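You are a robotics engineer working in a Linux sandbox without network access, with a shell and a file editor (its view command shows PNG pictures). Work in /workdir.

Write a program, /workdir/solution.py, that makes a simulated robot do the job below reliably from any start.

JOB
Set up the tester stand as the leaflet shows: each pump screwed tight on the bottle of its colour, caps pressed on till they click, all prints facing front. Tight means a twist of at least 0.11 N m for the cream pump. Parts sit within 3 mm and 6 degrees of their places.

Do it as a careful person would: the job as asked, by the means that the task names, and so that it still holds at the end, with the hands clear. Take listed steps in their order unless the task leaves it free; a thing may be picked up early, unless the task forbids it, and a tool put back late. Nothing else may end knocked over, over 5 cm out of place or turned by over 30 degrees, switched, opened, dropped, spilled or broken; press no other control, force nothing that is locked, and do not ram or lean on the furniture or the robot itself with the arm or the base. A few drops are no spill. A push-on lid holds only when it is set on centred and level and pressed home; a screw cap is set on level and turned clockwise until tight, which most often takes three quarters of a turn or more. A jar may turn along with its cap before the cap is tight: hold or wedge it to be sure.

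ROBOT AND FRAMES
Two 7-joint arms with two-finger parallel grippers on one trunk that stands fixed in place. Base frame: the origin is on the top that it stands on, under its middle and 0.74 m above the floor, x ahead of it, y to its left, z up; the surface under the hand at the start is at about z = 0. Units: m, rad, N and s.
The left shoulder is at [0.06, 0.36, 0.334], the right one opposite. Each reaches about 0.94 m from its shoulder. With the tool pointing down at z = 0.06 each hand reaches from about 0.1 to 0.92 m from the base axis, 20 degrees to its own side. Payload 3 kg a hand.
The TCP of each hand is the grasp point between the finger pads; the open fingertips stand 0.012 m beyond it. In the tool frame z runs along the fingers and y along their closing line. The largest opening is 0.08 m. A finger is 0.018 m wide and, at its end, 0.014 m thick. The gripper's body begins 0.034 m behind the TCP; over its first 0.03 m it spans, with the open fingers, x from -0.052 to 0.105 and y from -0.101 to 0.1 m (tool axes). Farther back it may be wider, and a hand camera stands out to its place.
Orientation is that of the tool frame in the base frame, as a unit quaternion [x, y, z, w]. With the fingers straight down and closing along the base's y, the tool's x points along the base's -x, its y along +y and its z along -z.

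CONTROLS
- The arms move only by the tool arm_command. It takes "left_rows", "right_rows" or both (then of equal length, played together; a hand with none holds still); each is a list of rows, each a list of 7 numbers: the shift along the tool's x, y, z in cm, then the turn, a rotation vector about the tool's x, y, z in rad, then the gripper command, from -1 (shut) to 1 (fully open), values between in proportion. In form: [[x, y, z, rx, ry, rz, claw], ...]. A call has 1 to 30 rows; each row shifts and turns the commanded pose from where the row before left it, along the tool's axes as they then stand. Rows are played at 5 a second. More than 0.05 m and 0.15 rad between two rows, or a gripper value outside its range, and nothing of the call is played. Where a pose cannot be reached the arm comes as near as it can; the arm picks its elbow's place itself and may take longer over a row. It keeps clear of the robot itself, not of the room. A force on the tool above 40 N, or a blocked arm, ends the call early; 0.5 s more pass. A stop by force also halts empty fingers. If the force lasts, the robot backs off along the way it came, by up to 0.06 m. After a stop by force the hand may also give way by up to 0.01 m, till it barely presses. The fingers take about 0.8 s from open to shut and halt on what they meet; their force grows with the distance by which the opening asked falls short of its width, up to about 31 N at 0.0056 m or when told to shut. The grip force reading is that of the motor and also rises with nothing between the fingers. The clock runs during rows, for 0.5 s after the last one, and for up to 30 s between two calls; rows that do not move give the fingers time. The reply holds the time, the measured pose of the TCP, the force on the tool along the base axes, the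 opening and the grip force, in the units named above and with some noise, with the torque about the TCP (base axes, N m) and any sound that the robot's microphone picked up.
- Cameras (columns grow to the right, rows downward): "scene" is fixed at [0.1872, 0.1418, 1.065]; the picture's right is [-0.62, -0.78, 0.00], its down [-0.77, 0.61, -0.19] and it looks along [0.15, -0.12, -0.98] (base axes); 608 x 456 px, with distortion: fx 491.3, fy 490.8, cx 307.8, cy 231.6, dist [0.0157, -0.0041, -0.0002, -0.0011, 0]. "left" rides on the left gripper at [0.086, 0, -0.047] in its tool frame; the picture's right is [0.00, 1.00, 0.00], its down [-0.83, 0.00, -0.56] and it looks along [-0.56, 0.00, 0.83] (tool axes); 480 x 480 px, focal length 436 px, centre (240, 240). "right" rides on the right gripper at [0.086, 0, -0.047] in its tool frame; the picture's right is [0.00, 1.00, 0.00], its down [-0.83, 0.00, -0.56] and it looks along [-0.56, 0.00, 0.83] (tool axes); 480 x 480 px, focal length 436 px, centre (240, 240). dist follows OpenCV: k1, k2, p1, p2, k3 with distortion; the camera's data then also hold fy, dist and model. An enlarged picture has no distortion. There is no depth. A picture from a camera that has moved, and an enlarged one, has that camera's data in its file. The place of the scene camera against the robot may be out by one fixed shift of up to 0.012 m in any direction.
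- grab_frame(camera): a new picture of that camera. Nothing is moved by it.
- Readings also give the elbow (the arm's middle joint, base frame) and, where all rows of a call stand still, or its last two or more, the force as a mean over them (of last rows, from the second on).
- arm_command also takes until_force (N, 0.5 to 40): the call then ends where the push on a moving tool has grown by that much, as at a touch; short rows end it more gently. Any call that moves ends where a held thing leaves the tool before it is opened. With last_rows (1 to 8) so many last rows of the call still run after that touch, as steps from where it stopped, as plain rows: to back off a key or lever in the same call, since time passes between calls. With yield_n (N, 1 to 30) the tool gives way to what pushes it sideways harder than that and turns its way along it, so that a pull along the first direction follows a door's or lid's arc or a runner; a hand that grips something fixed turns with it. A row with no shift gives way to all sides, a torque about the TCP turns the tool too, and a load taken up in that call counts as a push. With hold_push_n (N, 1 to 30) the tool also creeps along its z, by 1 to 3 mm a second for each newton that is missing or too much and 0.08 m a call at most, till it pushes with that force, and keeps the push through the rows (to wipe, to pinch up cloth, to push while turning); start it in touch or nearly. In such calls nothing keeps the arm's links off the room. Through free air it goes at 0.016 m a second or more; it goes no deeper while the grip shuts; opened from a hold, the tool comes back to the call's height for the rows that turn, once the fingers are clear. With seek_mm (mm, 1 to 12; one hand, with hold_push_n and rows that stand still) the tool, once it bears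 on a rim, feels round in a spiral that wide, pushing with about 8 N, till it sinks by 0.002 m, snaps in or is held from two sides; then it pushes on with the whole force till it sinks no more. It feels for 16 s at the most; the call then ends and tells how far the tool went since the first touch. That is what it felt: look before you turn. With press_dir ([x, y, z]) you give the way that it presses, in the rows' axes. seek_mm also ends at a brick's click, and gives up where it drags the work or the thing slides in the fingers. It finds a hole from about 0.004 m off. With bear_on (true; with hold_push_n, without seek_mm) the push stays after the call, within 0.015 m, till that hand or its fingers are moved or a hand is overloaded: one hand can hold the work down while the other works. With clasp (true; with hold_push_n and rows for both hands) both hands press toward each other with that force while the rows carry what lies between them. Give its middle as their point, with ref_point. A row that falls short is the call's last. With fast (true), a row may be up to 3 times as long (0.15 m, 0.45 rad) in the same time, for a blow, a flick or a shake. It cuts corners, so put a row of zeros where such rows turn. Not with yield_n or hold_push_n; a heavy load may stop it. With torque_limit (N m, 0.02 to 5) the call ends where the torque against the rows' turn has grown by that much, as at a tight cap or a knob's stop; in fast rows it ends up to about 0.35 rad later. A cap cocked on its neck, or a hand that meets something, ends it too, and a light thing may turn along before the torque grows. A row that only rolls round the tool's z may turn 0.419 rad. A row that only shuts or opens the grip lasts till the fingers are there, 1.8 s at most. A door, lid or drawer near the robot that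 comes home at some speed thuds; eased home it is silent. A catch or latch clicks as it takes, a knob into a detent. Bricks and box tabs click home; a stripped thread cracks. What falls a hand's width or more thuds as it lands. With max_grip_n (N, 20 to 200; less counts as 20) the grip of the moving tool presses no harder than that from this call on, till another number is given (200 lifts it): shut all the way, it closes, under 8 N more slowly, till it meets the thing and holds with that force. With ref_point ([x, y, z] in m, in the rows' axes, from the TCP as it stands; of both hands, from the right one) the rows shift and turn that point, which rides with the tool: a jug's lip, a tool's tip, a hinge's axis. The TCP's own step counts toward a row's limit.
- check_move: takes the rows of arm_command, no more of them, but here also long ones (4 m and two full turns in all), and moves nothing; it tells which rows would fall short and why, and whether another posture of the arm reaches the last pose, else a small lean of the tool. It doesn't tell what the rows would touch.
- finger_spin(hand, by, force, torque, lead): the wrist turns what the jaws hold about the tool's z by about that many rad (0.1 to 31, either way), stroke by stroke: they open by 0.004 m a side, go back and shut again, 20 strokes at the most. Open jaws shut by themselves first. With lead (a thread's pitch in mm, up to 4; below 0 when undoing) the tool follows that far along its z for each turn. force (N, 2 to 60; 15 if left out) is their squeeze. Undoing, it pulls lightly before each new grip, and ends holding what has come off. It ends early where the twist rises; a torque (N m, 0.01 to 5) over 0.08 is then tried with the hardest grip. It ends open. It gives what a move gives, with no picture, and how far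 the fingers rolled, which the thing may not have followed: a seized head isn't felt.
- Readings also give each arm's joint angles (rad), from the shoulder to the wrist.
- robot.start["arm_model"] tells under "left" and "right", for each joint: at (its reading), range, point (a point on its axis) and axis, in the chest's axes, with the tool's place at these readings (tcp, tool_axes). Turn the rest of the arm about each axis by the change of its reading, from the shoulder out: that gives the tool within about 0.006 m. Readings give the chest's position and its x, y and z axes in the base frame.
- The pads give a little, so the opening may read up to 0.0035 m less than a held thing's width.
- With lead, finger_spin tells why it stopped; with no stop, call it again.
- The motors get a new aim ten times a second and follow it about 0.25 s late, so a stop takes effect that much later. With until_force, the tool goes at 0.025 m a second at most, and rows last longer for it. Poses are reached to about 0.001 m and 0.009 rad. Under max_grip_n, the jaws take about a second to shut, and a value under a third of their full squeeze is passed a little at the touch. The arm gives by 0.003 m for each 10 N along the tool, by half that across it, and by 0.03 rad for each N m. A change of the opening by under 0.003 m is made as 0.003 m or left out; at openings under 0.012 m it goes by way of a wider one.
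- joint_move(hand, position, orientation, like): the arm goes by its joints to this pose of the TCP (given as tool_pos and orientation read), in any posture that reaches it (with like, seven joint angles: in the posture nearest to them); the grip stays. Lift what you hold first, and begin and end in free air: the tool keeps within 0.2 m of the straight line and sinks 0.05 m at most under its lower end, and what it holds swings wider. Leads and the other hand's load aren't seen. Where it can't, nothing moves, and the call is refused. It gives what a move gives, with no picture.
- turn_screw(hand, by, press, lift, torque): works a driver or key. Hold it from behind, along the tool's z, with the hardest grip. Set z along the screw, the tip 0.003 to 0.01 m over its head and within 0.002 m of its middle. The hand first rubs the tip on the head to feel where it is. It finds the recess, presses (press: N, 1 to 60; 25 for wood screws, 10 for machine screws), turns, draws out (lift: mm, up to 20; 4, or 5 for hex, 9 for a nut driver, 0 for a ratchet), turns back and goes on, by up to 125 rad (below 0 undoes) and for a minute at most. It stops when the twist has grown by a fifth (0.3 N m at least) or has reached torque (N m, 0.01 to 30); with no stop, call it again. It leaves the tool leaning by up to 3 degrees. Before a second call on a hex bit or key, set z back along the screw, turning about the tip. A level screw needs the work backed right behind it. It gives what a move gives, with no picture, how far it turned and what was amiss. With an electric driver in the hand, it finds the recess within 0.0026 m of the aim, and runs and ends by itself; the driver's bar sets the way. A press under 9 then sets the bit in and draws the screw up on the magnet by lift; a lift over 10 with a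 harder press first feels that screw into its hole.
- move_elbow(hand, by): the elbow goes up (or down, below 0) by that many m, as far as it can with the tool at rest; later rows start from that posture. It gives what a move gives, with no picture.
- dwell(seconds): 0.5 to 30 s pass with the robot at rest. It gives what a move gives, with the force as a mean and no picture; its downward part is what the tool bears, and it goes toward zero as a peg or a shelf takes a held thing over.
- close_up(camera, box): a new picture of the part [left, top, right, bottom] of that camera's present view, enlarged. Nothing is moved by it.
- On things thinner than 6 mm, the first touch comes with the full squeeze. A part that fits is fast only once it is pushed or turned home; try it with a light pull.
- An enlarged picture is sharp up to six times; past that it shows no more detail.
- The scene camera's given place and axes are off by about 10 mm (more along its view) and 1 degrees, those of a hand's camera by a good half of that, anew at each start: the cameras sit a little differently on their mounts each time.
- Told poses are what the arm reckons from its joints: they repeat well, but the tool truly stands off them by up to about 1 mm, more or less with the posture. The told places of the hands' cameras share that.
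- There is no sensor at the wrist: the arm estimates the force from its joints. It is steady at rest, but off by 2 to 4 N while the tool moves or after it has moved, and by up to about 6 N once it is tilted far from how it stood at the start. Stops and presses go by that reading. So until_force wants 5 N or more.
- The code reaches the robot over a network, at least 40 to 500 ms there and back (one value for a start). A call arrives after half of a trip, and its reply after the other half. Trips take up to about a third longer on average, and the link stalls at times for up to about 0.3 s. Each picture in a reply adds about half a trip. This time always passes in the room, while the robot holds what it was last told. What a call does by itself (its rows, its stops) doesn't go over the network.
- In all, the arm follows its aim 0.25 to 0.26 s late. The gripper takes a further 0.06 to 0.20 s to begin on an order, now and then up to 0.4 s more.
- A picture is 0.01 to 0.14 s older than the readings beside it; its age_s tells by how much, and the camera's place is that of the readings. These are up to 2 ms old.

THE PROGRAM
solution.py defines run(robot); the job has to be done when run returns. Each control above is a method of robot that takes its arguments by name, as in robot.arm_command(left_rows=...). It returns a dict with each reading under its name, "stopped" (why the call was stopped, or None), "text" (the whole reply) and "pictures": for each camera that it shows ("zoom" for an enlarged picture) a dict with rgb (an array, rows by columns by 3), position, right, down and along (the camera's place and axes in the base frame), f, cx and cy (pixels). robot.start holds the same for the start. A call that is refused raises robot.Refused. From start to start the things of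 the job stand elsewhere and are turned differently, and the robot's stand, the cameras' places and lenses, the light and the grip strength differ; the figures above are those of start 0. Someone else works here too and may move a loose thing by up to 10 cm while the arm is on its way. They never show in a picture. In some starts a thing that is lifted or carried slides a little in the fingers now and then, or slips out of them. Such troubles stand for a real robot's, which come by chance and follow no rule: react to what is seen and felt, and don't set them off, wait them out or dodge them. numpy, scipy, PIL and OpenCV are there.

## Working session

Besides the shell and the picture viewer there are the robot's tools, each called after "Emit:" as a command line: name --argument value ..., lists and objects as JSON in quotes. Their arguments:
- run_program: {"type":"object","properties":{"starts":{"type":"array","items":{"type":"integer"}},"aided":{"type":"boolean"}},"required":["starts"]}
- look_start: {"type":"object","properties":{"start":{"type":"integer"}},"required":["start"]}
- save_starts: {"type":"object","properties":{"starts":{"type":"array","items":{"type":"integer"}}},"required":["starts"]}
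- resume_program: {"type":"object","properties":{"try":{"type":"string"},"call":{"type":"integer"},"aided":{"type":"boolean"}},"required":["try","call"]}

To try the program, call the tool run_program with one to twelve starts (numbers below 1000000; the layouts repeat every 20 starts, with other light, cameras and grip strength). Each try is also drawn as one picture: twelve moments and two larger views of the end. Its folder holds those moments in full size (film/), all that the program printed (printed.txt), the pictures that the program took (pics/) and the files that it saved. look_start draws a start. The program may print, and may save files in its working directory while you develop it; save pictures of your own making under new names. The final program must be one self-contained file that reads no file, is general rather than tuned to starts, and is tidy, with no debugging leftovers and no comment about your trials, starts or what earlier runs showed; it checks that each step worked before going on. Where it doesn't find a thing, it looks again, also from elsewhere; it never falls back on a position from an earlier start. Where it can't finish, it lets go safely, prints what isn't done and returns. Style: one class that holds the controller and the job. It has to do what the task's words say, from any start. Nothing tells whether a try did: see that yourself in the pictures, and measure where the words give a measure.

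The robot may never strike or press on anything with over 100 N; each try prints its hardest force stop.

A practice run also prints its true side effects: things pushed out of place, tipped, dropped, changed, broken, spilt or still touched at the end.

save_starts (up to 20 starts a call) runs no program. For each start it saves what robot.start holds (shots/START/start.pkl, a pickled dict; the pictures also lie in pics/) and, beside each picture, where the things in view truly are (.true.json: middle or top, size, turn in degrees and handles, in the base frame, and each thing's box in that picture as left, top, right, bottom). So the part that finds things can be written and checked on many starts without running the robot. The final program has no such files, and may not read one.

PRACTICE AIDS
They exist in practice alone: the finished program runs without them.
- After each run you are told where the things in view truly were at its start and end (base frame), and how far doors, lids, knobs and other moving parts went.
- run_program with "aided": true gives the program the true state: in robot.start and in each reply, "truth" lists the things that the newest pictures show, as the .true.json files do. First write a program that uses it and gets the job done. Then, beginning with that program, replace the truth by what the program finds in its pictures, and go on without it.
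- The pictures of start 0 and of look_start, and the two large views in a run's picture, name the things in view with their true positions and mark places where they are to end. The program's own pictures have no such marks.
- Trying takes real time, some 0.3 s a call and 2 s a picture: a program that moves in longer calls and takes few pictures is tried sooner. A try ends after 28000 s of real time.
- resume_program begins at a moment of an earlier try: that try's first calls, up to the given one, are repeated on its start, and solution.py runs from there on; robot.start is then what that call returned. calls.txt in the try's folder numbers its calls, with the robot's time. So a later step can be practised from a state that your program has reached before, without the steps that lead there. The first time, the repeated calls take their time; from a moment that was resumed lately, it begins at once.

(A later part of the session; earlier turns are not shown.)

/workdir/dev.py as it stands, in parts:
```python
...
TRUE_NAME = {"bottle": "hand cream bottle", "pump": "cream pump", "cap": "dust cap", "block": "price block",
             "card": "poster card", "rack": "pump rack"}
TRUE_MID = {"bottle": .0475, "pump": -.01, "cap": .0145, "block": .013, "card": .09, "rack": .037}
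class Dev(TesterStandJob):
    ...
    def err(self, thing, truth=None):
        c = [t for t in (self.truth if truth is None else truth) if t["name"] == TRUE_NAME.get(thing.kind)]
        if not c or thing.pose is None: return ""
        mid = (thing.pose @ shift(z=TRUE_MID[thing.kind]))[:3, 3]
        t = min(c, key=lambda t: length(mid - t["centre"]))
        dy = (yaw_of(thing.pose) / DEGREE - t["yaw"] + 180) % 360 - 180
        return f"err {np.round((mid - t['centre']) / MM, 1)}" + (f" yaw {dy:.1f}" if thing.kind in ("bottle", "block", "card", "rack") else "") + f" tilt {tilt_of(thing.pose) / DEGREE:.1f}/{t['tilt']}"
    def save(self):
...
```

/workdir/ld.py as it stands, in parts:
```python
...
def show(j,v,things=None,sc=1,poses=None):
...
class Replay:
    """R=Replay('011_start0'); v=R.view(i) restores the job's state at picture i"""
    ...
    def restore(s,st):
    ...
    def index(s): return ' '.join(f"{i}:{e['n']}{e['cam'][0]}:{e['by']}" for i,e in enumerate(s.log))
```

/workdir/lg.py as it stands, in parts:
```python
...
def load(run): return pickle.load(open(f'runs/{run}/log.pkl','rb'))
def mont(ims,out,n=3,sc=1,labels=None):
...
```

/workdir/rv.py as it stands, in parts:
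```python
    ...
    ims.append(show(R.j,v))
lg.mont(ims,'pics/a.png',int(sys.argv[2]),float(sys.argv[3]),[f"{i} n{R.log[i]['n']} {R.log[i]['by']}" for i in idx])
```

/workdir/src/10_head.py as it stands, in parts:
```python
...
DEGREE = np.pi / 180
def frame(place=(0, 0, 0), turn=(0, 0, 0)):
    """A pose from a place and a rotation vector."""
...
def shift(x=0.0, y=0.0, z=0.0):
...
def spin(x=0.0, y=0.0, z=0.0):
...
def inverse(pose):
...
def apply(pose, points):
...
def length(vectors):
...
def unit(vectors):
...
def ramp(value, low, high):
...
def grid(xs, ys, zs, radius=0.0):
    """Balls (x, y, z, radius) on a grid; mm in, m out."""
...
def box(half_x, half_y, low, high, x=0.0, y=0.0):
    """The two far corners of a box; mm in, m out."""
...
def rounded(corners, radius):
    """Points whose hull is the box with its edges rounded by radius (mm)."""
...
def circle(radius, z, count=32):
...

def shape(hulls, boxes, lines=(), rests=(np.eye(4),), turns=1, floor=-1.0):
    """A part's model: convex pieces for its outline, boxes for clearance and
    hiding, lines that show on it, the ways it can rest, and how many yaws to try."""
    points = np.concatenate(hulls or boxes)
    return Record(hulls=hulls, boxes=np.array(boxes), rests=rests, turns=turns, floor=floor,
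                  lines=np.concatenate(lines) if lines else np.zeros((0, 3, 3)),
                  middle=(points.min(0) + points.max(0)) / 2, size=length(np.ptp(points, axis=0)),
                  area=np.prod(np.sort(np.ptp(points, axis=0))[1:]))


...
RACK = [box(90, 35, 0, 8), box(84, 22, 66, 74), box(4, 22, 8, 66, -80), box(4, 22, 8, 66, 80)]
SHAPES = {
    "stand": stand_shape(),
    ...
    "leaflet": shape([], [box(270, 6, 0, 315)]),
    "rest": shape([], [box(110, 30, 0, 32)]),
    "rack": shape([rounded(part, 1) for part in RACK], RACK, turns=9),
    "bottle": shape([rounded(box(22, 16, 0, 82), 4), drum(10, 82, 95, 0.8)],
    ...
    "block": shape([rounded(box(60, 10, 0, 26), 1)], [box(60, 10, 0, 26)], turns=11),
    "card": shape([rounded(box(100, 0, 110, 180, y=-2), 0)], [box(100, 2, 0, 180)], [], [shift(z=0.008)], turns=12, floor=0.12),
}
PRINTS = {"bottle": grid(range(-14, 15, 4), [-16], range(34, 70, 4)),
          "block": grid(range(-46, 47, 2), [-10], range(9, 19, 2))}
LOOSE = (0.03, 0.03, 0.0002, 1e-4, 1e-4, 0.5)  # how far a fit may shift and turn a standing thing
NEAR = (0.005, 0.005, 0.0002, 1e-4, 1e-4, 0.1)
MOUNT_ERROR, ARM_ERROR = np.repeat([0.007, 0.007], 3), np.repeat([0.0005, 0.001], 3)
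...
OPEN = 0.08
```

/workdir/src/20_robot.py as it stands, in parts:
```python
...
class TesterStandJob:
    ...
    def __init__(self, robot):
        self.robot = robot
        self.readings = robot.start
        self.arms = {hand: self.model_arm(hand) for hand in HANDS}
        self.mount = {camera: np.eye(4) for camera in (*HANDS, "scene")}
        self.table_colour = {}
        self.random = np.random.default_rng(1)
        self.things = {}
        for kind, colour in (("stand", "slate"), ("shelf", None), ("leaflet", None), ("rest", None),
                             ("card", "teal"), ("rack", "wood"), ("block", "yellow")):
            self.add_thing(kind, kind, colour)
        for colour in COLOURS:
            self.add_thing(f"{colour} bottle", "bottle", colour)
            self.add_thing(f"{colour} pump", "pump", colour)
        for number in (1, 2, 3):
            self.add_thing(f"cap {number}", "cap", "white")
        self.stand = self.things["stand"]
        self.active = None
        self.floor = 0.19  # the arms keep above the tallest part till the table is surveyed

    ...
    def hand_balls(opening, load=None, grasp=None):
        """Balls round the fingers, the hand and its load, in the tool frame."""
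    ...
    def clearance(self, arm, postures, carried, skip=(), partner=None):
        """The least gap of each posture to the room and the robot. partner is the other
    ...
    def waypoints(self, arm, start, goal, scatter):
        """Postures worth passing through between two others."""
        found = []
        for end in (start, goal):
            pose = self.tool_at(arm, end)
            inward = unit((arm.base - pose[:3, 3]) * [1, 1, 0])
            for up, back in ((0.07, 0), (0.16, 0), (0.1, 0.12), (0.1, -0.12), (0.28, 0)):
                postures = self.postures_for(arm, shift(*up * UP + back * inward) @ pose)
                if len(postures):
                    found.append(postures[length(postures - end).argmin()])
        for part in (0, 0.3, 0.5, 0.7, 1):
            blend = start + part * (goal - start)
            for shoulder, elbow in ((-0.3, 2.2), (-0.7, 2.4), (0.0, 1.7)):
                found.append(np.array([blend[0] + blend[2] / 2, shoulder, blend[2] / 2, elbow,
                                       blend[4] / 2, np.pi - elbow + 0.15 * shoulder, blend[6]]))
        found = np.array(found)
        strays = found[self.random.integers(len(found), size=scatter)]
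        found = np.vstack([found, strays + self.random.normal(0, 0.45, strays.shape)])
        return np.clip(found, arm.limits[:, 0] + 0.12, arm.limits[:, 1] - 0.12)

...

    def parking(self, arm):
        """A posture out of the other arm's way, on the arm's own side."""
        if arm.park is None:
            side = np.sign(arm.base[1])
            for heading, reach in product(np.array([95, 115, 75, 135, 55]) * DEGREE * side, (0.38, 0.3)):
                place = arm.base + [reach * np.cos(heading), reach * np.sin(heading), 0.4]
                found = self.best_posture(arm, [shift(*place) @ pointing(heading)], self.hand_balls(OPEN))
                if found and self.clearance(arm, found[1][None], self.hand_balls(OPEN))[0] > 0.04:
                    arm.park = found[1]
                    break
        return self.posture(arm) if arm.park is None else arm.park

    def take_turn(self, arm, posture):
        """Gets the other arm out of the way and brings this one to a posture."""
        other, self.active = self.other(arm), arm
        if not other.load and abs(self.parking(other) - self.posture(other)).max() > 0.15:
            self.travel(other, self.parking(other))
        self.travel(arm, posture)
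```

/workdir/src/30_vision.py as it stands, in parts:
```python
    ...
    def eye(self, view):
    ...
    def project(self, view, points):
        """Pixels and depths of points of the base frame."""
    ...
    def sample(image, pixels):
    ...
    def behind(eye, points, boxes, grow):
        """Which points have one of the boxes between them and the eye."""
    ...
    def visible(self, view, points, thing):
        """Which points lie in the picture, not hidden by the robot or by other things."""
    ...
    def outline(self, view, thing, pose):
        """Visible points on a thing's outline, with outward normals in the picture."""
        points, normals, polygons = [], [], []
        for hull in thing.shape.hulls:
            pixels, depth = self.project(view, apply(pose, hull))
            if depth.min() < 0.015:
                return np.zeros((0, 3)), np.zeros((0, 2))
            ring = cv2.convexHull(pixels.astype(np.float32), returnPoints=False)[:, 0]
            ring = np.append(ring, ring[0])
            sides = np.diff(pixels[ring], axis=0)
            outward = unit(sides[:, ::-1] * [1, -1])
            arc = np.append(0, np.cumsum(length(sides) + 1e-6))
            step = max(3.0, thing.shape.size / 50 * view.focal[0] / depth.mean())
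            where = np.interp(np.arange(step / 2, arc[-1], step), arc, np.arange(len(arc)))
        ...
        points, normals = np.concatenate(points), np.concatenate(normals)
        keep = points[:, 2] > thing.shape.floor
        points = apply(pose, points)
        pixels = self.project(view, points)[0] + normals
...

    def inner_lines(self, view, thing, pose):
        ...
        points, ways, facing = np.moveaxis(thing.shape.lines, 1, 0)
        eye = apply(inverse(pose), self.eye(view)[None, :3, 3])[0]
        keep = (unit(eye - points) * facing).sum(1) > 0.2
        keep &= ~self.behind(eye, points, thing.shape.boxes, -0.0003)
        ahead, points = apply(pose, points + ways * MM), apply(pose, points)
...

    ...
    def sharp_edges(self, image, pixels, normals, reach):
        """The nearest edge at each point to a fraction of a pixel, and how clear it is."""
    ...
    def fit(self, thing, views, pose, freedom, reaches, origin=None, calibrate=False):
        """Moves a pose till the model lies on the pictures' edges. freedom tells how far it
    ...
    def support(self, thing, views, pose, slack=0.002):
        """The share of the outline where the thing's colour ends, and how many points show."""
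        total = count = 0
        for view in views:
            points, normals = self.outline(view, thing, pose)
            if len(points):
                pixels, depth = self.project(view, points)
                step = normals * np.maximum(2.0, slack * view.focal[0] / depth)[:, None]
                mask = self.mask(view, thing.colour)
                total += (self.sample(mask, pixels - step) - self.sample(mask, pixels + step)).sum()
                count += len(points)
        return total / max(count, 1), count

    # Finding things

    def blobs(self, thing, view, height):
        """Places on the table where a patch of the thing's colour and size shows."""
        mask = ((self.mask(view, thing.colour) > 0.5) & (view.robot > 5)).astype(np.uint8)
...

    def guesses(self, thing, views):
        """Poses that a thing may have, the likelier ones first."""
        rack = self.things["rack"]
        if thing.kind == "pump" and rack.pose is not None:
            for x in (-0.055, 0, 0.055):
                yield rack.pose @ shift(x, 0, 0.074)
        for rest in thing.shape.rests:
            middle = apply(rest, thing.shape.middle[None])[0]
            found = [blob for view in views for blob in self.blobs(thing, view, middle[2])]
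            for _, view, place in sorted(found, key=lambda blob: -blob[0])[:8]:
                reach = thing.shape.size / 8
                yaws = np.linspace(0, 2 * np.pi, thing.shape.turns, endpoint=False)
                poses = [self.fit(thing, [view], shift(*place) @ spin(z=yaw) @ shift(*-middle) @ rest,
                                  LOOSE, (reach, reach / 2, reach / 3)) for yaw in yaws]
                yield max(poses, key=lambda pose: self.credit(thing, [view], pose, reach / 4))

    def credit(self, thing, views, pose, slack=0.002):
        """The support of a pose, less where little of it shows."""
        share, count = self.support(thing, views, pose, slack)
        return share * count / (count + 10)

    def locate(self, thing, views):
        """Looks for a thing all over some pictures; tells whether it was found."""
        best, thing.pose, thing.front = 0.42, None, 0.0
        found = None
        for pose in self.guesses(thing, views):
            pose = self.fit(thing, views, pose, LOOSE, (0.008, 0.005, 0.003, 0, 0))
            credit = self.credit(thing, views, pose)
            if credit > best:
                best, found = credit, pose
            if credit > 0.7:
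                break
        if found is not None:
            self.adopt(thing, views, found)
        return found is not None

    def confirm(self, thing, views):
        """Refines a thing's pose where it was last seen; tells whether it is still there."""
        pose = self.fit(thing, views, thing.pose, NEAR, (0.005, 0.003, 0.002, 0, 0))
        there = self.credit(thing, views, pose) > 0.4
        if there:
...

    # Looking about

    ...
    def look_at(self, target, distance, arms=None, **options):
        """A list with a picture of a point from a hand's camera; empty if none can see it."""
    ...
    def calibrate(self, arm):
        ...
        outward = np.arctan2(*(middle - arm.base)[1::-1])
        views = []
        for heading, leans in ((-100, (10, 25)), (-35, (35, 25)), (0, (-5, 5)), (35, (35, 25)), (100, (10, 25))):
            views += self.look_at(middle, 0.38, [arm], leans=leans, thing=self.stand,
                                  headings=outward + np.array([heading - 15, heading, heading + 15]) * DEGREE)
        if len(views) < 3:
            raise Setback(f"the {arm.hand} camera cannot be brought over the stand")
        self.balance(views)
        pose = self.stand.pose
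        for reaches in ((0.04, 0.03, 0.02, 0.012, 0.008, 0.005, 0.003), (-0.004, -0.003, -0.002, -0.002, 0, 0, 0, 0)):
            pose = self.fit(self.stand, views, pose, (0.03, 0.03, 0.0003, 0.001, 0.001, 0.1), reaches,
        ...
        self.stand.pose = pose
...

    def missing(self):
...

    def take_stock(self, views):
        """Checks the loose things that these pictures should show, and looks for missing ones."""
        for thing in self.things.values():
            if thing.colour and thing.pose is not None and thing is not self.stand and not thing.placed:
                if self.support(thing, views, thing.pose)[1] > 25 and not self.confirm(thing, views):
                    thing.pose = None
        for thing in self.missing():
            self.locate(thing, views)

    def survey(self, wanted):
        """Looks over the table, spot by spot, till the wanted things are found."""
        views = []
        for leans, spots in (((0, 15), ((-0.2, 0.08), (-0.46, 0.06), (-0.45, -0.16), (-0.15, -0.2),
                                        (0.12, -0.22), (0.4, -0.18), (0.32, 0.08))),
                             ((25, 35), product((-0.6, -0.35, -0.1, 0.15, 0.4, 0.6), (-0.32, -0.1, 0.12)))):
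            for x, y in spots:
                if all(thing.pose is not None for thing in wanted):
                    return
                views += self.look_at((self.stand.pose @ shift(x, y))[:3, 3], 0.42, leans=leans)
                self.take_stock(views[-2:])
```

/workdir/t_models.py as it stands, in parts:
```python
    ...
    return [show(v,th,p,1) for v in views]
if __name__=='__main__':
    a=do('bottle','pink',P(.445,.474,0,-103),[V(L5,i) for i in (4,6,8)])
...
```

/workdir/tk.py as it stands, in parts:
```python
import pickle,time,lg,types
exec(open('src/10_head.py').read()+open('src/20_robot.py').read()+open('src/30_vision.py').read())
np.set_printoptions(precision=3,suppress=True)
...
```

```bash
cd /workdir && python - <<'E'
s=open('src/20_robot.py').read()
s=s.replace("""            for shoulder, elbow in ((-0.3, 2.2), (-0.7, 2.4), (0.0, 1.7)):
                found.append(np.array([blend[0] + blend[2] / 2, shoulder, blend[2] / 2, elbow,
                                       blend[4] / 2, np.pi - elbow + 0.15 * shoulder, blend[6]]))""",
"""            for shoulder, elbow in ((-0.3, 2.2), (-0.7, 2.4), (-1.2, 2.3), (0.0, 1.7)):
                found.append(np.array([blend[0] + blend[2], shoulder, 0, elbow,
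                                       0, np.pi - elbow - shoulder, blend[6]]))""")
old=s[s.index("    def parking(self"):s.index("    def take_turn")]
new='''    def parking(self, arm):
        """A posture out of the other arm's way: swung out to its own side, or else folded."""
        if arm.park is None:
            carried = self.hand_balls(OPEN)
            postures = np.array([(swing, shoulder, 0, elbow, 0, np.pi - elbow - shoulder, 0)
                                 for shoulder, elbow in ((-0.55, 2.4), (-1.15, 2.35))
                                 for swing in (-1.65, -1.3, -0.3, 0, 0.3)])
            gaps = np.minimum(self.clearance(arm, postures, carried, partner=postures[0]), 0.045)
            arm.park = postures[np.argmax(np.where(abs(postures[:, 0]) > 1, gaps, gaps - 0.001)
                                          + 0.01 * (abs(postures[:, 0]) < 1) * postures[:, 1] * -0.05)]
        return arm.park

'''
new='''    def parking(self, arm):
        """A posture out of the other arm's way: swung out to its own side, or else folded."""
        if arm.park is None:
            postures = np.array([(swing, shoulder, 0, elbow, 0, np.pi - elbow - shoulder, 0)
                                 for swing, shoulder, elbow in ((-1.6, -0.55, 2.4), (0, -1.15, 2.35),
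                                                                (0.3, -1.15, 2.35), (-1.6, -1.15, 2.35))])
            gaps = self.clearance(arm, postures, self.hand_balls(OPEN), partner=postures[0])
            arm.park = postures[np.minimum(gaps, 0.045).argmax()]
        return arm.park

'''
s=s.replace(old,new)
open('src/20_robot.py','w').write(s)

s=open('src/10_head.py').read()
s=s.replace('''def shape(hulls, boxes, lines=(), rests=(np.eye(4),), turns=1, floor=-1.0):
    """A part's model: convex pieces for its outline, boxes for clearance and
    hiding, lines that show on it, the ways it can rest, and how many yaws to try."""''',
'''def shape(hulls, boxes, lines=(), rests=(np.eye(4),), turns=1, shades=()):
    """A part's model: convex pieces for its outline, boxes for clearance and hiding, lines
    that show on it, the ways it can rest, how many yaws to try, and what stands on it."""''')
s=s.replace("rests=rests, turns=turns, floor=floor,","rests=rests, turns=turns,\n                  shades=np.reshape(shades, (-1, 2, 3)),")
s=s.replace('''    "rest": shape([], [box(110, 30, 0, 32)]),''','''    "rest": shape([rounded(part, 0.5) for part in REST], REST, turns=9, shades=[box(100, 2, 32, 188)]),''')
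s=s.replace('''    "rack": shape([rounded(part, 1) for part in RACK], RACK, turns=9),''','''    "rack": shape([rounded(part, 1) for part in RACK], RACK, turns=9, shades=[box(69, 14, 74, 114)]),''')
s=s.replace('''    "card": shape([rounded(box(100, 0, 110, 180, y=-2), 0)], [box(100, 2, 0, 180)], [], [shift(z=0.008)], turns=12, floor=0.12),''','''    "card": shape([rounded(box(100, 2, 0, 180), 0)], [box(100, 2, 0, 180)], rests=()),''')
s=s.replace("SHAPES = {","REST = [box(110, 30, 0, 8), box(106.6, 8.4, 8, 32)]\nSHAPES = {")
s=s.replace('''          "block": grid(range(-46, 47, 2), [-10], range(9, 19, 2))}''','''          "block": grid(range(-46, 47, 2), [-10], range(9, 19, 2)),
          "card": grid(range(-90, 91, 10), [-2], range(124, 176, 10))}''')
s=s.replace("LOOSE = (0.03, 0.03, 0.0002, 1e-4, 1e-4, 0.5)","LOOSE = (0.03, 0.03, 1e-6, 1e-6, 1e-6, 0.5)").replace("NEAR = (0.005, 0.005, 0.0002, 1e-4, 1e-4, 0.1)","NEAR = (0.005, 0.005, 1e-6, 1e-6, 1e-6, 0.1)")
open('src/10_head.py','w').write(s)

s=open('src/20_robot.py').read()
s=s.replace('''("leaflet", None), ("rest", None),
                             ("card", "teal"), ("rack", "wood"), ("block", "yellow")):''','''("leaflet", None), ("rack", "wood"),
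                             ("rest", "wood"), ("card", "teal"), ("block", "yellow")):''')
open('src/20_robot.py','w').write(s)

s=open('src/30_vision.py').read()
s=s.replace('''        keep = points[:, 2] > thing.shape.floor
''','''        eye = apply(inverse(pose), self.eye(view)[None, :3, 3])[0]
        keep = ~self.behind(eye, points, thing.shape.shades, 0.0)
''')
s=s.replace('''        """The share of the outline where the thing's colour ends, and how many points show."""
        total = count = 0
        for view in views:
            points, normals = self.outline(view, thing, pose)
            if len(points):
                pixels, depth = self.project(view, points)
                step = normals * np.maximum(2.0, slack * view.focal[0] / depth)[:, None]
                mask = self.mask(view, thing.colour)
                total += (self.sample(mask, pixels - step) - self.sample(mask, pixels + step)).sum()
                count += len(points)
''','''        """The share of the outline where the thing's colour ends, and how many points show.
        The card has no one colour, so any sharp edge counts for it."""
        total = count = 0
        for view in views:
            points, normals = self.outline(view, thing, pose)
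            if len(points):
                pixels, depth = self.project(view, points)
                step = normals * np.maximum(2.0, slack * view.focal[0] / depth)[:, None]
                mask = self.mask(view, thing.colour)
                if thing.kind == "card":
                    offsets, clear = self.sharp_edges(view.image, pixels, normals, 4)
                    total += (clear * (abs(offsets) < 1.5)).sum()
                else:
                    total += (self.sample(mask, pixels - step) - self.sample(mask, pixels + step)).sum()
                count += len(points)
''')
old=s[s.index("    def guesses(self"):s.index("    # Looking about")]
new='''    def guesses(self, thing, views):
        """Poses that a thing may have, the likelier ones first."""
        holder, places = HOLDERS.get(thing.kind, (None, ()))
        if holder and self.things[holder].pose is not None:
            yield from (self.things[holder].pose @ place for place in places)
        for rest in thing.shape.rests:
            middle = apply(rest, thing.shape.middle[None])[0]
            found = [blob for view in views for blob in self.blobs(thing, view, middle[2])]
            for _, view, place in sorted(found, key=lambda blob: -blob[0])[:10]:
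                reach = thing.shape.size / 8
                yaws = np.linspace(0, 2 * np.pi, thing.shape.turns, endpoint=False)
                poses = [self.fit(thing, [view], shift(*place) @ spin(z=yaw) @ shift(*-middle) @ rest,
                                  LOOSE, (reach, reach / 2, reach / 3)) for yaw in yaws]
                yield max(poses, key=lambda pose: self.credit(thing, [view], pose, reach / 4))

    def credit(self, thing, views, pose, slack=0.002):
        """The support of a pose, less where little of it shows."""
        share, count = self.support(thing, views, pose, slack)
        return share * count / (count + 10)

    def refined(self, thing, views, pose):
        reaches = (-0.003, -0.002, 0, 0) if thing.kind == "card" else (0.008, 0.005, 0.003, -0.002, 0, 0)
        return self.fit(thing, views, pose, NEAR, reaches)

    def locate(self, thing, views):
        """Looks for a thing all over some pictures; tells whether it was found."""
        best, found, thing.pose, thing.front = 0.42, None, None, 0.0
        for pose in self.guesses(thing, views):
            pose = self.refined(thing, views, pose)
            credit = self.credit(thing, views, pose)
            if credit > best:
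                best, found = credit, pose
            if credit > 0.7:
                break
        thing.pose = found
        return found is not None

    def confirm(self, thing, views):
        """Refines a thing's pose where it was last seen; tells whether it is still there."""
        pose = self.refined(thing, views, thing.pose)
        there = self.credit(thing, views, pose) > 0.4
        if there:
            thing.pose = pose
        return there

    def read_print(self, thing, views):
        """Turns a thing's pose so that its print lies on the model's front."""
        if thing.kind in PRINTS:
            other_way = thing.pose @ spin(z=np.pi)
            thing.front += sum(self.print_shows(thing, view, thing.pose)
                               - self.print_shows(thing, view, other_way) for view in views)
            if thing.front < 0:
                thing.pose, thing.front = other_way, -thing.front

    def print_shows(self, thing, view, pose):
        """Up to 1 where the model's front shows a print, down to -1 where it shows plain."""
        points = apply(pose, PRINTS[thing.kind][:, :3])
        way = self.eye(view)[:3, 3] - points.mean(0)
        facing = unit(way) @ -pose[:3, 1]
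        shown = self.visible(view, points, thing)
        if facing < 0.2 or shown.mean() < 0.5:
            return 0.0
        mask, pixels = self.mask(view, thing.colour), self.project(view, points[shown])[0]
        low, middle, high = np.percentile(self.sample(view.image, pixels), (8, 50, 92), axis=0)
        printed = {"bottle": ramp(middle.min() / middle.max(), 0.65, 0.85),
                   "block": ramp((high - low)[1] / high[1], 0.12, 0.3),
                   "card": ramp(self.sample(mask, pixels).mean(), 0.1, 0.4)}[thing.kind]
        return (2 * printed - 1) * shown.mean() * ramp(facing * 0.3 / length(way), 0.12, 0.6)

'''
s=s.replace(old,new)
old=s[s.index("        views = []\n        for heading, leans in ((-100"):s.index("        if len(views) < 3:")]
new='''        views = []
        for heading, leans, distance, ahead, aside in (
                (-100, (10, 25), 0.38, 0, 0.08), (-35, (35, 25), 0.45, 0, -0.1), (0, (-5, 5), 0.33, -0.05, 0),
                (0, (20, 10), 0.5, 0.1, 0), (35, (35, 25), 0.38, 0, 0.08), (100, (10, 25), 0.38, 0, -0.08)):
            heading = outward + heading * DEGREE
            target = middle + (spin(z=heading) @ shift(ahead, aside))[:3, 3]
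            views += self.look_at(target, distance, [arm], leans=leans, thing=self.stand,
                                  headings=heading + np.array([-15, 0, 15]) * DEGREE)
'''
s=s.replace(old,new)
old=s[s.index("    def take_stock(self"):]
new='''    def take_stock(self, views):
        """Looks for the missing things, and measures them once all that hides them is known."""
        for thing in [thing for thing in self.missing() if self.locate(thing, views)]:
            self.confirm(thing, views)
            self.read_print(thing, views)

    def survey(self, views=()):
        """Looks over the table, and again from elsewhere while something is missing."""
        views = list(views)
        spots = [(-0.22, 0.08), (-0.46, 0.06), (-0.42, -0.16), (-0.15, -0.2),
                 (0.12, -0.22), (0.4, -0.18), (0.32, 0.08)]
        wider = [(0.55, 0.05), (0.2, 0.15), (0, -0.3), (-0.1, 0.1), (-0.3, -0.05), (-0.6, -0.1), (-0.6, 0.2)]
        for leans, spots in (((0, 15), spots), ((25, 35), wider), ((35, 45), spots)):
            for x, y in spots:
                views += self.look_at((self.stand.pose @ shift(x, y))[:3, 3], 0.44, leans=leans)
            self.take_stock(views)
            if not self.missing():
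                return
'''
s=s.replace(old,new)
open('src/30_vision.py','w').write(s)
s=open('src/10_head.py').read()
s=s.replace("PRINTS = {",'''HOLDERS = {"pump": ("rack", [shift(x, 0, 0.074) for x in (-0.055, 0, 0.055)]),
           "card": ("rest", [shift(z=0.008)])}
PRINTS = {''')
open('src/10_head.py','w').write(s)
E
cat > t3.py <<'E'
# offline take_stock on logged survey pictures
from ld import *
for run in sys.argv[1:]:
    R=Replay(run); j=R.j; end=R.d['end']
    idx=[i for i,e in enumerate(R.log) if 'calibrate' in e['by']]; idx+=[i for i,e in enumerate(R.log) if 'survey' in e['by']][:7]
    V=[]
    for i in idx:
        R.restore(end); V.append(R.view(i,False))
    for t in j.things.values():
        if t.colour and t is not j.stand: t.pose=None; t.front=0
    t0=time.time(); j.take_stock(V); truth=[t for e in R.log for t in e['truth']]
    print(run,f'{time.time()-t0:.0f}s',' | '.join(f"{t.name} "+(j.err(t,truth).split(' tilt')[0][4:]+f" c{j.credit(t,V,t.pose):.2f}" if t.pose is not None else 'NONE')+(f" f{t.front:.1f}" if t.kind in PRINTS else '') for t in j.things.values() if t.colour and t is not j.stand))
E
sed -i 's/"card": "poster card", "rack": "pump rack"}/"card": "poster card", "rack": "pump rack", "rest": "card rest"}/; s/"card": .09, "rack": .037}/"card": .09, "rack": .037, "rest": .016}/; s/("bottle", "block", "card", "rack")/("bottle", "block", "card", "rack", "rest")/' dev.py
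python t3.py 012_start0 012_start1 012_start10 012_start17
```

```text
012_start0 7s rack [ 0.  -0.2  0. ] yaw -179.7 c0.88 | rest [-0.1 -0.2  0. ] yaw 0.4 c0.90 | card [-0.2 -0.4  0. ] yaw 0.2 c0.84 f0.4 | block [ 0.1 -0.2  0. ] yaw -0.0 c0.92 f0.2 | green bottle [ 1.2 -0.3 -0.5] yaw 179.1 c0.61 f0.0 | green pump NONE | pink bottle [ 0.8 -0.  -0.5] yaw 0.8 c0.78 f0.3 | pink pump [ 0.4 -0.9  0. ] c0.92 | orange bottle [ 0.2 -0.5 -0.5] yaw -0.7 c0.44 f0.6 | orange pump [-0.  -0.5  0. ] c0.89 | cap 1 [-0.5 -0.8 -0.5] c0.73 | cap 2 [-0.7 -0.5 -0.5] c0.47 | cap 3 [-0.1 -0.4 -0.5] c0.45
012_start1 10s rack [ 0.2  0.6 -0. ] yaw 179.9 c0.71 | rest [-0.4  1.9 -0. ] yaw 0.1 c0.76 | card [0.8 1.1 0. ] yaw -0.5 c0.78 f0.5 | block [-0.3  1.1  0. ] yaw -179.2 c0.56 f1.8 | green bottle [-0.9  2.3 -0.5] yaw 9.6 c0.44 f1.3 | green pump [ 1.2 -0.6 -0. ] c0.62 | pink bottle [-2.2  1.3 -0.5] yaw -0.2 c0.44 f0.3 | pink pump [ 3.1  0.2 -0. ] c0.60 | orange bottle NONE f0.0 | orange pump [ 2.1 -0.4 -0. ] c0.82 | cap 1 [ 1.2 -0.4 -0.5] c0.45 | cap 2 NONE | cap 3 NONE
012_start10 11s rack [-1.1 -0.6  0. ] yaw 179.5 c0.86 | rest [0.8 0.5 0. ] yaw 0.5 c0.78 | card [1.1 1.  0. ] yaw 0.4 c0.68 f0.0 | block [ 0.2 -0.6  0. ] yaw -0.1 c0.66 f2.5 | green bottle NONE f0.0 | green pump [ 0.9 -0.5  0. ] c0.65 | pink bottle [-0.3  0.2 -0.5] yaw 0.1 c0.69 f0.0 | pink pump [-0.  -0.8  0. ] c0.80 | orange bottle NONE f0.0 | orange pump [ 0.2 -0.1  0. ] c0.80 | cap 1 [-0.7  0.2 -0.5] c0.47 | cap 2 [-0.2 -0.6 -0.5] c0.46 | cap 3 [-0.6 -0.2 -0.5] c0.43
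012_start17 9s rack [ 0.4  0.5 -0. ] yaw -179.9 c0.87 | rest [ 0.4  1.  -0. ] yaw -0.2 c0.91 | card [ 0.8  0.8 -0. ] yaw -0.2 c0.85 f0.0 | block [ 0.2 -0.   0. ] yaw 0.1 c0.88 f0.3 | green bottle [ 0.5 -0.1 -0.5] yaw -2.2 c0.60 f0.6 | green pump [ 0.2  0.6 -0. ] c0.73 | pink bottle [ 0.7  0.5 -0.5] yaw 1.2 c0.82 f0.4 | pink pump [ 0.7 -0.2 -0. ] c0.60 | orange bottle NONE f0.0 | orange pump [ 0.2  0.5 -0. ] c0.80 | cap 1 [-0.5  0.2 -0.5] c0.62 | cap 2 [ 0.1  0.  -0.5] c0.48 | cap 3 [-0.2  0.2 -0.5] c0.42
```

```bash
cd /workdir && cat > t4.py <<'E'
# per-view support at true poses; shows the weak ones with their masks
from ld import *
def set_truth(R,V):
    j=R.j; truth={}
    for e in R.log:
        for t in e['truth']: truth.setdefault((t['name'],*np.round(t['centre'],2)),t)
    for t in j.things.values():
        if t.colour and t is not j.stand: t.pose=None
    caps=[t for t in j.things.values() if t.kind=='cap']
    for t in truth.values():
        kind={v:k for k,v in TRUE_NAME.items()}.get(t['name'])
        if not kind: continue
        pose=frame(np.array(t['centre'])-[0,0,TRUE_MID[kind]],(0,0,t['yaw']*DEGREE))
        if kind in('bottle','cap','block','rest','rack'): pose[2,3]=0
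        c=[x for x in j.things.values() if x.kind==kind and x.pose is None]
        if c: max(c,key=lambda x:j.credit(x,V,pose)).pose=pose
if __name__=='__main__':
  ims=[];lab=[]
  for run in sys.argv[1:]:
    R=Replay(run); j=R.j; end=R.d['end']
    idx=[i for i,e in enumerate(R.log) if 'calibrate' in e['by']]; idx+=[i for i,e in enumerate(R.log) if 'survey' in e['by']][:7]
    V=[]
    for i in idx: R.restore(end); V.append(R.view(i,False))
    set_truth(R,V)
    for t in j.things.values():
        if t.kind in('bottle','cap','pump','block') and t.pose is not None:
            S=[(i,v,*j.support(t,[v],t.pose)) for i,v in zip(idx,V)]; S=[s for s in S if s[3]>12]
            print(run,t.name,' '.join(f"{i}:{s:.2f}" for i,v,s,c in S))
            i,v,s,c=min(S,key=lambda s:s[2])
            if s<.5:
                u=np.clip(j.project(v,apply(t.pose,t.shape.middle[None]))[0][0].astype(int),60,420)
                im=show(j,v,[t]); m=np.repeat((j.mask(v,t.colour)*255).astype(np.uint8)[...,None],3,2)
                ims.append(np.hstack([x[u[1]-60:u[1]+60,u[0]-60:u[0]+60] for x in(im,m)])); lab.append(f'{run[4:]} {i} {t.name} {s:.2f}')
  lg.mont(ims,'pics/a.png',5,1.3,lab)
E
python t4.py 012_start0 012_start1 012_start10 012_start17
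```

```text
012_start0 block 1:0.98 2:0.85 3:0.92 4:0.86 5:0.92 6:0.83 7:0.88 8:0.91 9:0.90 10:0.93 11:0.92 14:0.93 15:0.96
012_start0 green bottle 9:0.54 11:0.57 12:0.46
012_start0 green pump Traceback (most recent call last):
  File "/workdir/t4.py", line 29, in <module>
    i,v,s,c=min(S,key=lambda s:s[2])
            ~~~^^^^^^^^^^^^^^^^^^^^^
ValueError: min() iterable argument is empty
```

View /workdir/pics/a.png

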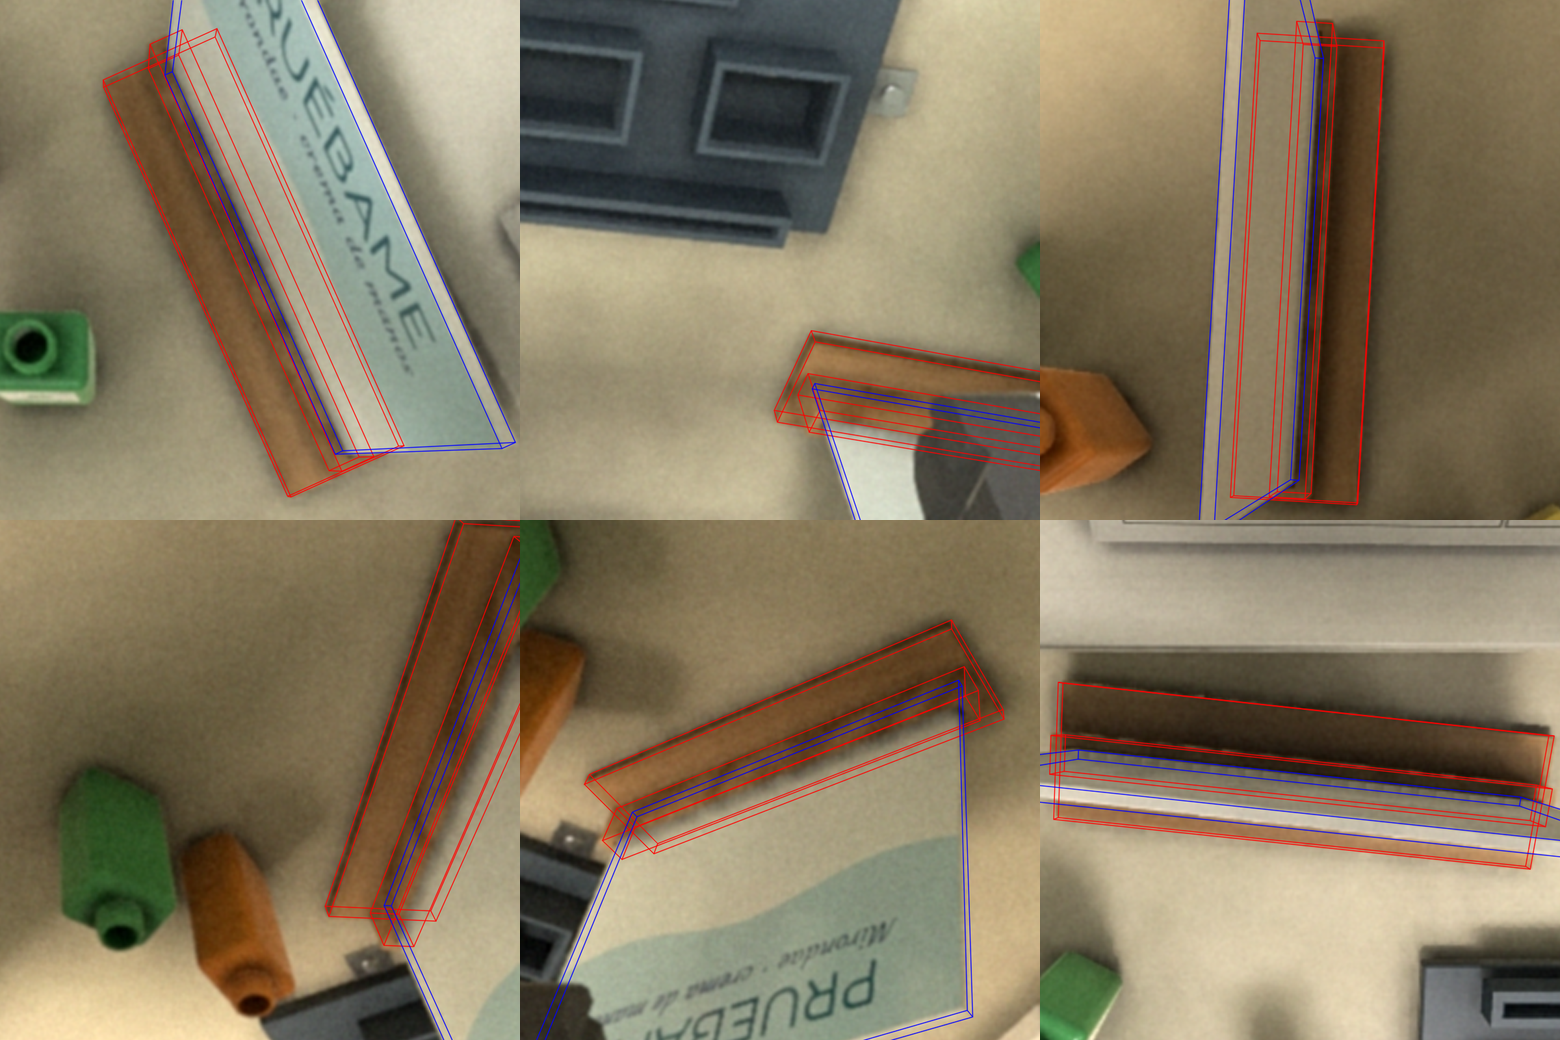

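```bash
cd /workdir && sed -i 's/^            i,v,s,c=min(S,key=lambda s:s\[2\])/            if not S: continue\n            i,v,s,c=min(S,key=lambda s:s[2])/' t4.py && python t4.py 012_start0 012_start1 012_start10 012_start17 | grep -v block
```

```text
012_start0 green bottle 9:0.54 11:0.57 12:0.46
012_start0 green pump 
012_start0 pink bottle 11:0.73 12:0.85
012_start0 pink pump 1:1.00 2:0.98 4:1.00 7:0.80 10:0.88
012_start0 orange bottle 9:0.49 10:0.30 11:0.43 12:0.15 13:0.45 14:0.86
012_start0 orange pump 2:0.99 4:1.00 7:0.80 10:0.95
012_start0 cap 1 1:0.19 2:0.43 15:0.64 16:0.58
012_start0 cap 2 1:0.43 2:0.45 3:0.00 15:0.56 16:0.63
012_start0 cap 3 16:0.95
012_start1 green bottle 9:0.28 11:0.26 12:0.27 13:0.29 14:0.73
012_start1 green pump 17:0.63
012_start1 pink bottle 11:0.21 12:0.41 13:0.41 14:0.63
012_start1 pink pump 2:0.13 4:1.00 17:0.60
012_start1 orange bottle 9:0.26 11:0.33 12:0.25 13:0.19 14:0.25
012_start1 orange pump 17:0.95
012_start1 cap 1 1:-0.00 2:0.41 16:0.31 17:0.82
012_start1 cap 2 16:0.63 17:0.56
012_start1 cap 3 16:0.81 17:0.21
012_start10 green bottle 9:0.07 11:0.22 12:0.40 13:0.67 14:0.12
012_start10 green pump 17:0.82
012_start10 pink bottle 12:0.67 13:0.85
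012_start10 pink pump 2:0.72 4:0.92 17:0.95
012_start10 orange bottle 7:0.83 9:0.53 10:0.20 11:0.40 12:0.01 13:0.01 14:0.37
012_start10 orange pump 17:1.00
012_start10 cap 1 1:0.45 2:0.47 3:0.58 4:0.64 5:0.66 8:0.02 10:0.00 15:0.55 16:0.61 17:0.33
012_start10 cap 2 1:0.12 2:0.25 15:0.58 16:0.78 17:0.47
012_start10 cap 3 1:0.20 2:0.22 15:0.37 16:0.78 17:0.48
012_start17 green bottle 9:0.57 10:0.40 11:0.73 12:0.61 13:0.72
012_start17 green pump 17:0.96
012_start17 pink bottle 11:0.86 12:0.99 13:0.73
012_start17 pink pump 2:0.57 17:1.00
012_start17 orange bottle 1:0.06 2:0.23 3:0.00 4:0.36 5:0.07 6:0.12 7:0.21 8:0.16 9:0.42 10:0.76 11:0.18 14:0.16
012_start17 orange pump 17:1.00
012_start17 cap 1 1:0.40 2:0.46 3:0.46 4:0.16 7:0.41 14:0.40 15:0.99
012_start17 cap 2 1:-0.31 2:0.00 15:0.47 16:0.89 17:0.71
012_start17 cap 3 16:0.86 17:0.57
```

View /workdir/pics/a.png

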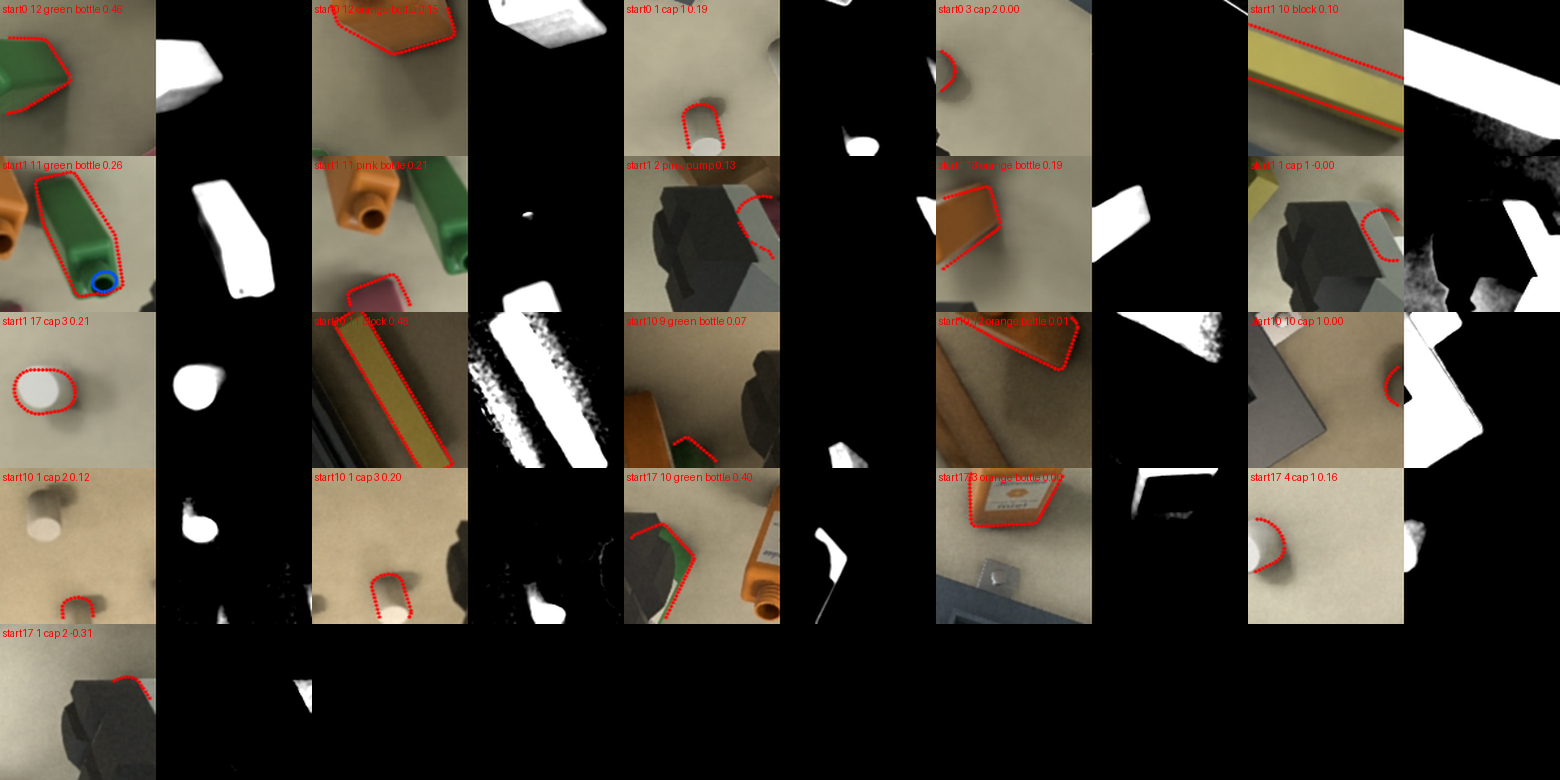

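```bash
cd /workdir && python - <<'E'
import json,glob,collections
S=collections.defaultdict(dict)
for s in range(20):
    for f in glob.glob(f'shots/{s}/**/*.true.json',recursive=True):
        d=json.load(open(f)); d=d if isinstance(d,list) else d.get('things',d)
        for t in d: S[t['name']].setdefault(tuple(t['size']),set()).add(s)
for k,v in S.items(): print(k,{a:sorted(b) for a,b in v.items()})
E
```

```text
hand cream bottle {(0.044, 0.032, 0.095): [0, 1, 2, 3, 4, 5, 6, 7, 8, 9, 10, 11, 12, 13, 14, 15, 16, 17, 18, 19]}
poster card {(0.2, 0.004, 0.18): [0, 1, 2, 3, 4, 5, 6, 7, 8, 9, 10, 11, 12, 13, 14, 15, 16, 17, 19]}
price block {(0.12, 0.02, 0.026): [0, 1, 2, 3, 4, 5, 7, 8, 9, 10, 11, 12, 13, 14, 15, 16, 17, 18, 19]}
cream pump {(0.028, 0.028, 0.1): [0, 1, 2, 3, 4, 5, 6, 7, 8, 9, 10, 11, 12, 13, 14, 15, 16, 17, 18, 19]}
dust cap {(0.027, 0.027, 0.029): [0, 1, 2, 3, 4, 5, 6, 7, 8, 9, 10, 11, 12, 13, 14, 15, 16, 17, 18, 19]}
pump rack {(0.18, 0.07, 0.074): [0, 1, 2, 3, 4, 5, 6, 7, 8, 9, 10, 11, 12, 13, 14, 15, 16, 17, 18, 19]}
leaflet {(0.42, 0.193, 0.265): [0, 1, 2, 3, 4, 5, 6, 7, 8, 9, 10, 11, 12, 13, 14, 15, 16, 17, 18, 19]}
card rest {(0.22, 0.06, 0.032): [0, 1, 2, 3, 5, 6, 8, 10, 11, 12, 13, 14, 15, 16, 17, 19]}
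```

```bash
cd /workdir && cat > t5.py <<'E'
from t4 import *
import collections
D=collections.defaultdict(list)
for run in sys.argv[1:]:
    R=Replay(run); j=R.j; end=R.d['end']; V=[]
    for i,e in enumerate(R.log):
        if e['cam']!='scene': R.restore(end); V.append(R.view(i,False))
    set_truth(R,V)
    for v in V:
        j.mask(v,'white'); C=np.stack(v.masks['chroma'],-1)
        for t in j.things.values():
            if t.pose is None or not t.colour or t.kind in('stand','card','pump'): continue
            P=j.outline(v,t,t.pose)[0]
            if len(P)<10: continue
            mid=apply(t.pose,t.shape.middle[None])
            if t.kind=='cap': P=apply(t.pose,circle(9,29)); P=P[j.visible(v,P,t)]; mid=apply(t.pose,np.array([[0,0,.029]]))
            if not len(P): continue
            u=j.project(v,P)[0]; c=j.project(v,mid)[0]; w=unit(u-c)
            D[t.colour].append(j.sample(C,u-w*(0 if t.kind=='cap' else 4)))
            if t.kind!='cap': D['bg'].append(j.sample(C,u+w*7))
cols=dict(green=(0,160,0),pink=(255,0,200),orange=(255,120,0),yellow=(200,200,0),wood=(120,60,0),white=(0,100,255),bg=(90,90,90))
im=np.full((800,1000,3),255,np.uint8); f=lambda r,y:(int(400+r*800),int(620-y*700))
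for a in np.arange(-.5,.91,.1):
    cv2.line(im,f(a,-1),f(a,1),(225,225,225)); cv2.line(im,f(-1,a),f(1,a),(225,225,225)); cv2.putText(im,f'{a:.1f}',f(a,-.24),0,.4,(0,0,0)); cv2.putText(im,f'{a:.1f}',f(-.49,a),0,.4,(0,0,0))
for k in ('bg','wood','green','pink','orange','yellow','white'):
    X=np.concatenate(D[k]); X=X[np.random.permutation(len(X))[:4000]]
    for r,y,b in X: cv2.circle(im,f(r,y),1,cols[k],-1)
cv2.imwrite('pics/a.png',im[...,::-1])
E
python t5.py 012_start0 012_start10 012_start17 012_start4 012_start8
```

```text
(no output)
```

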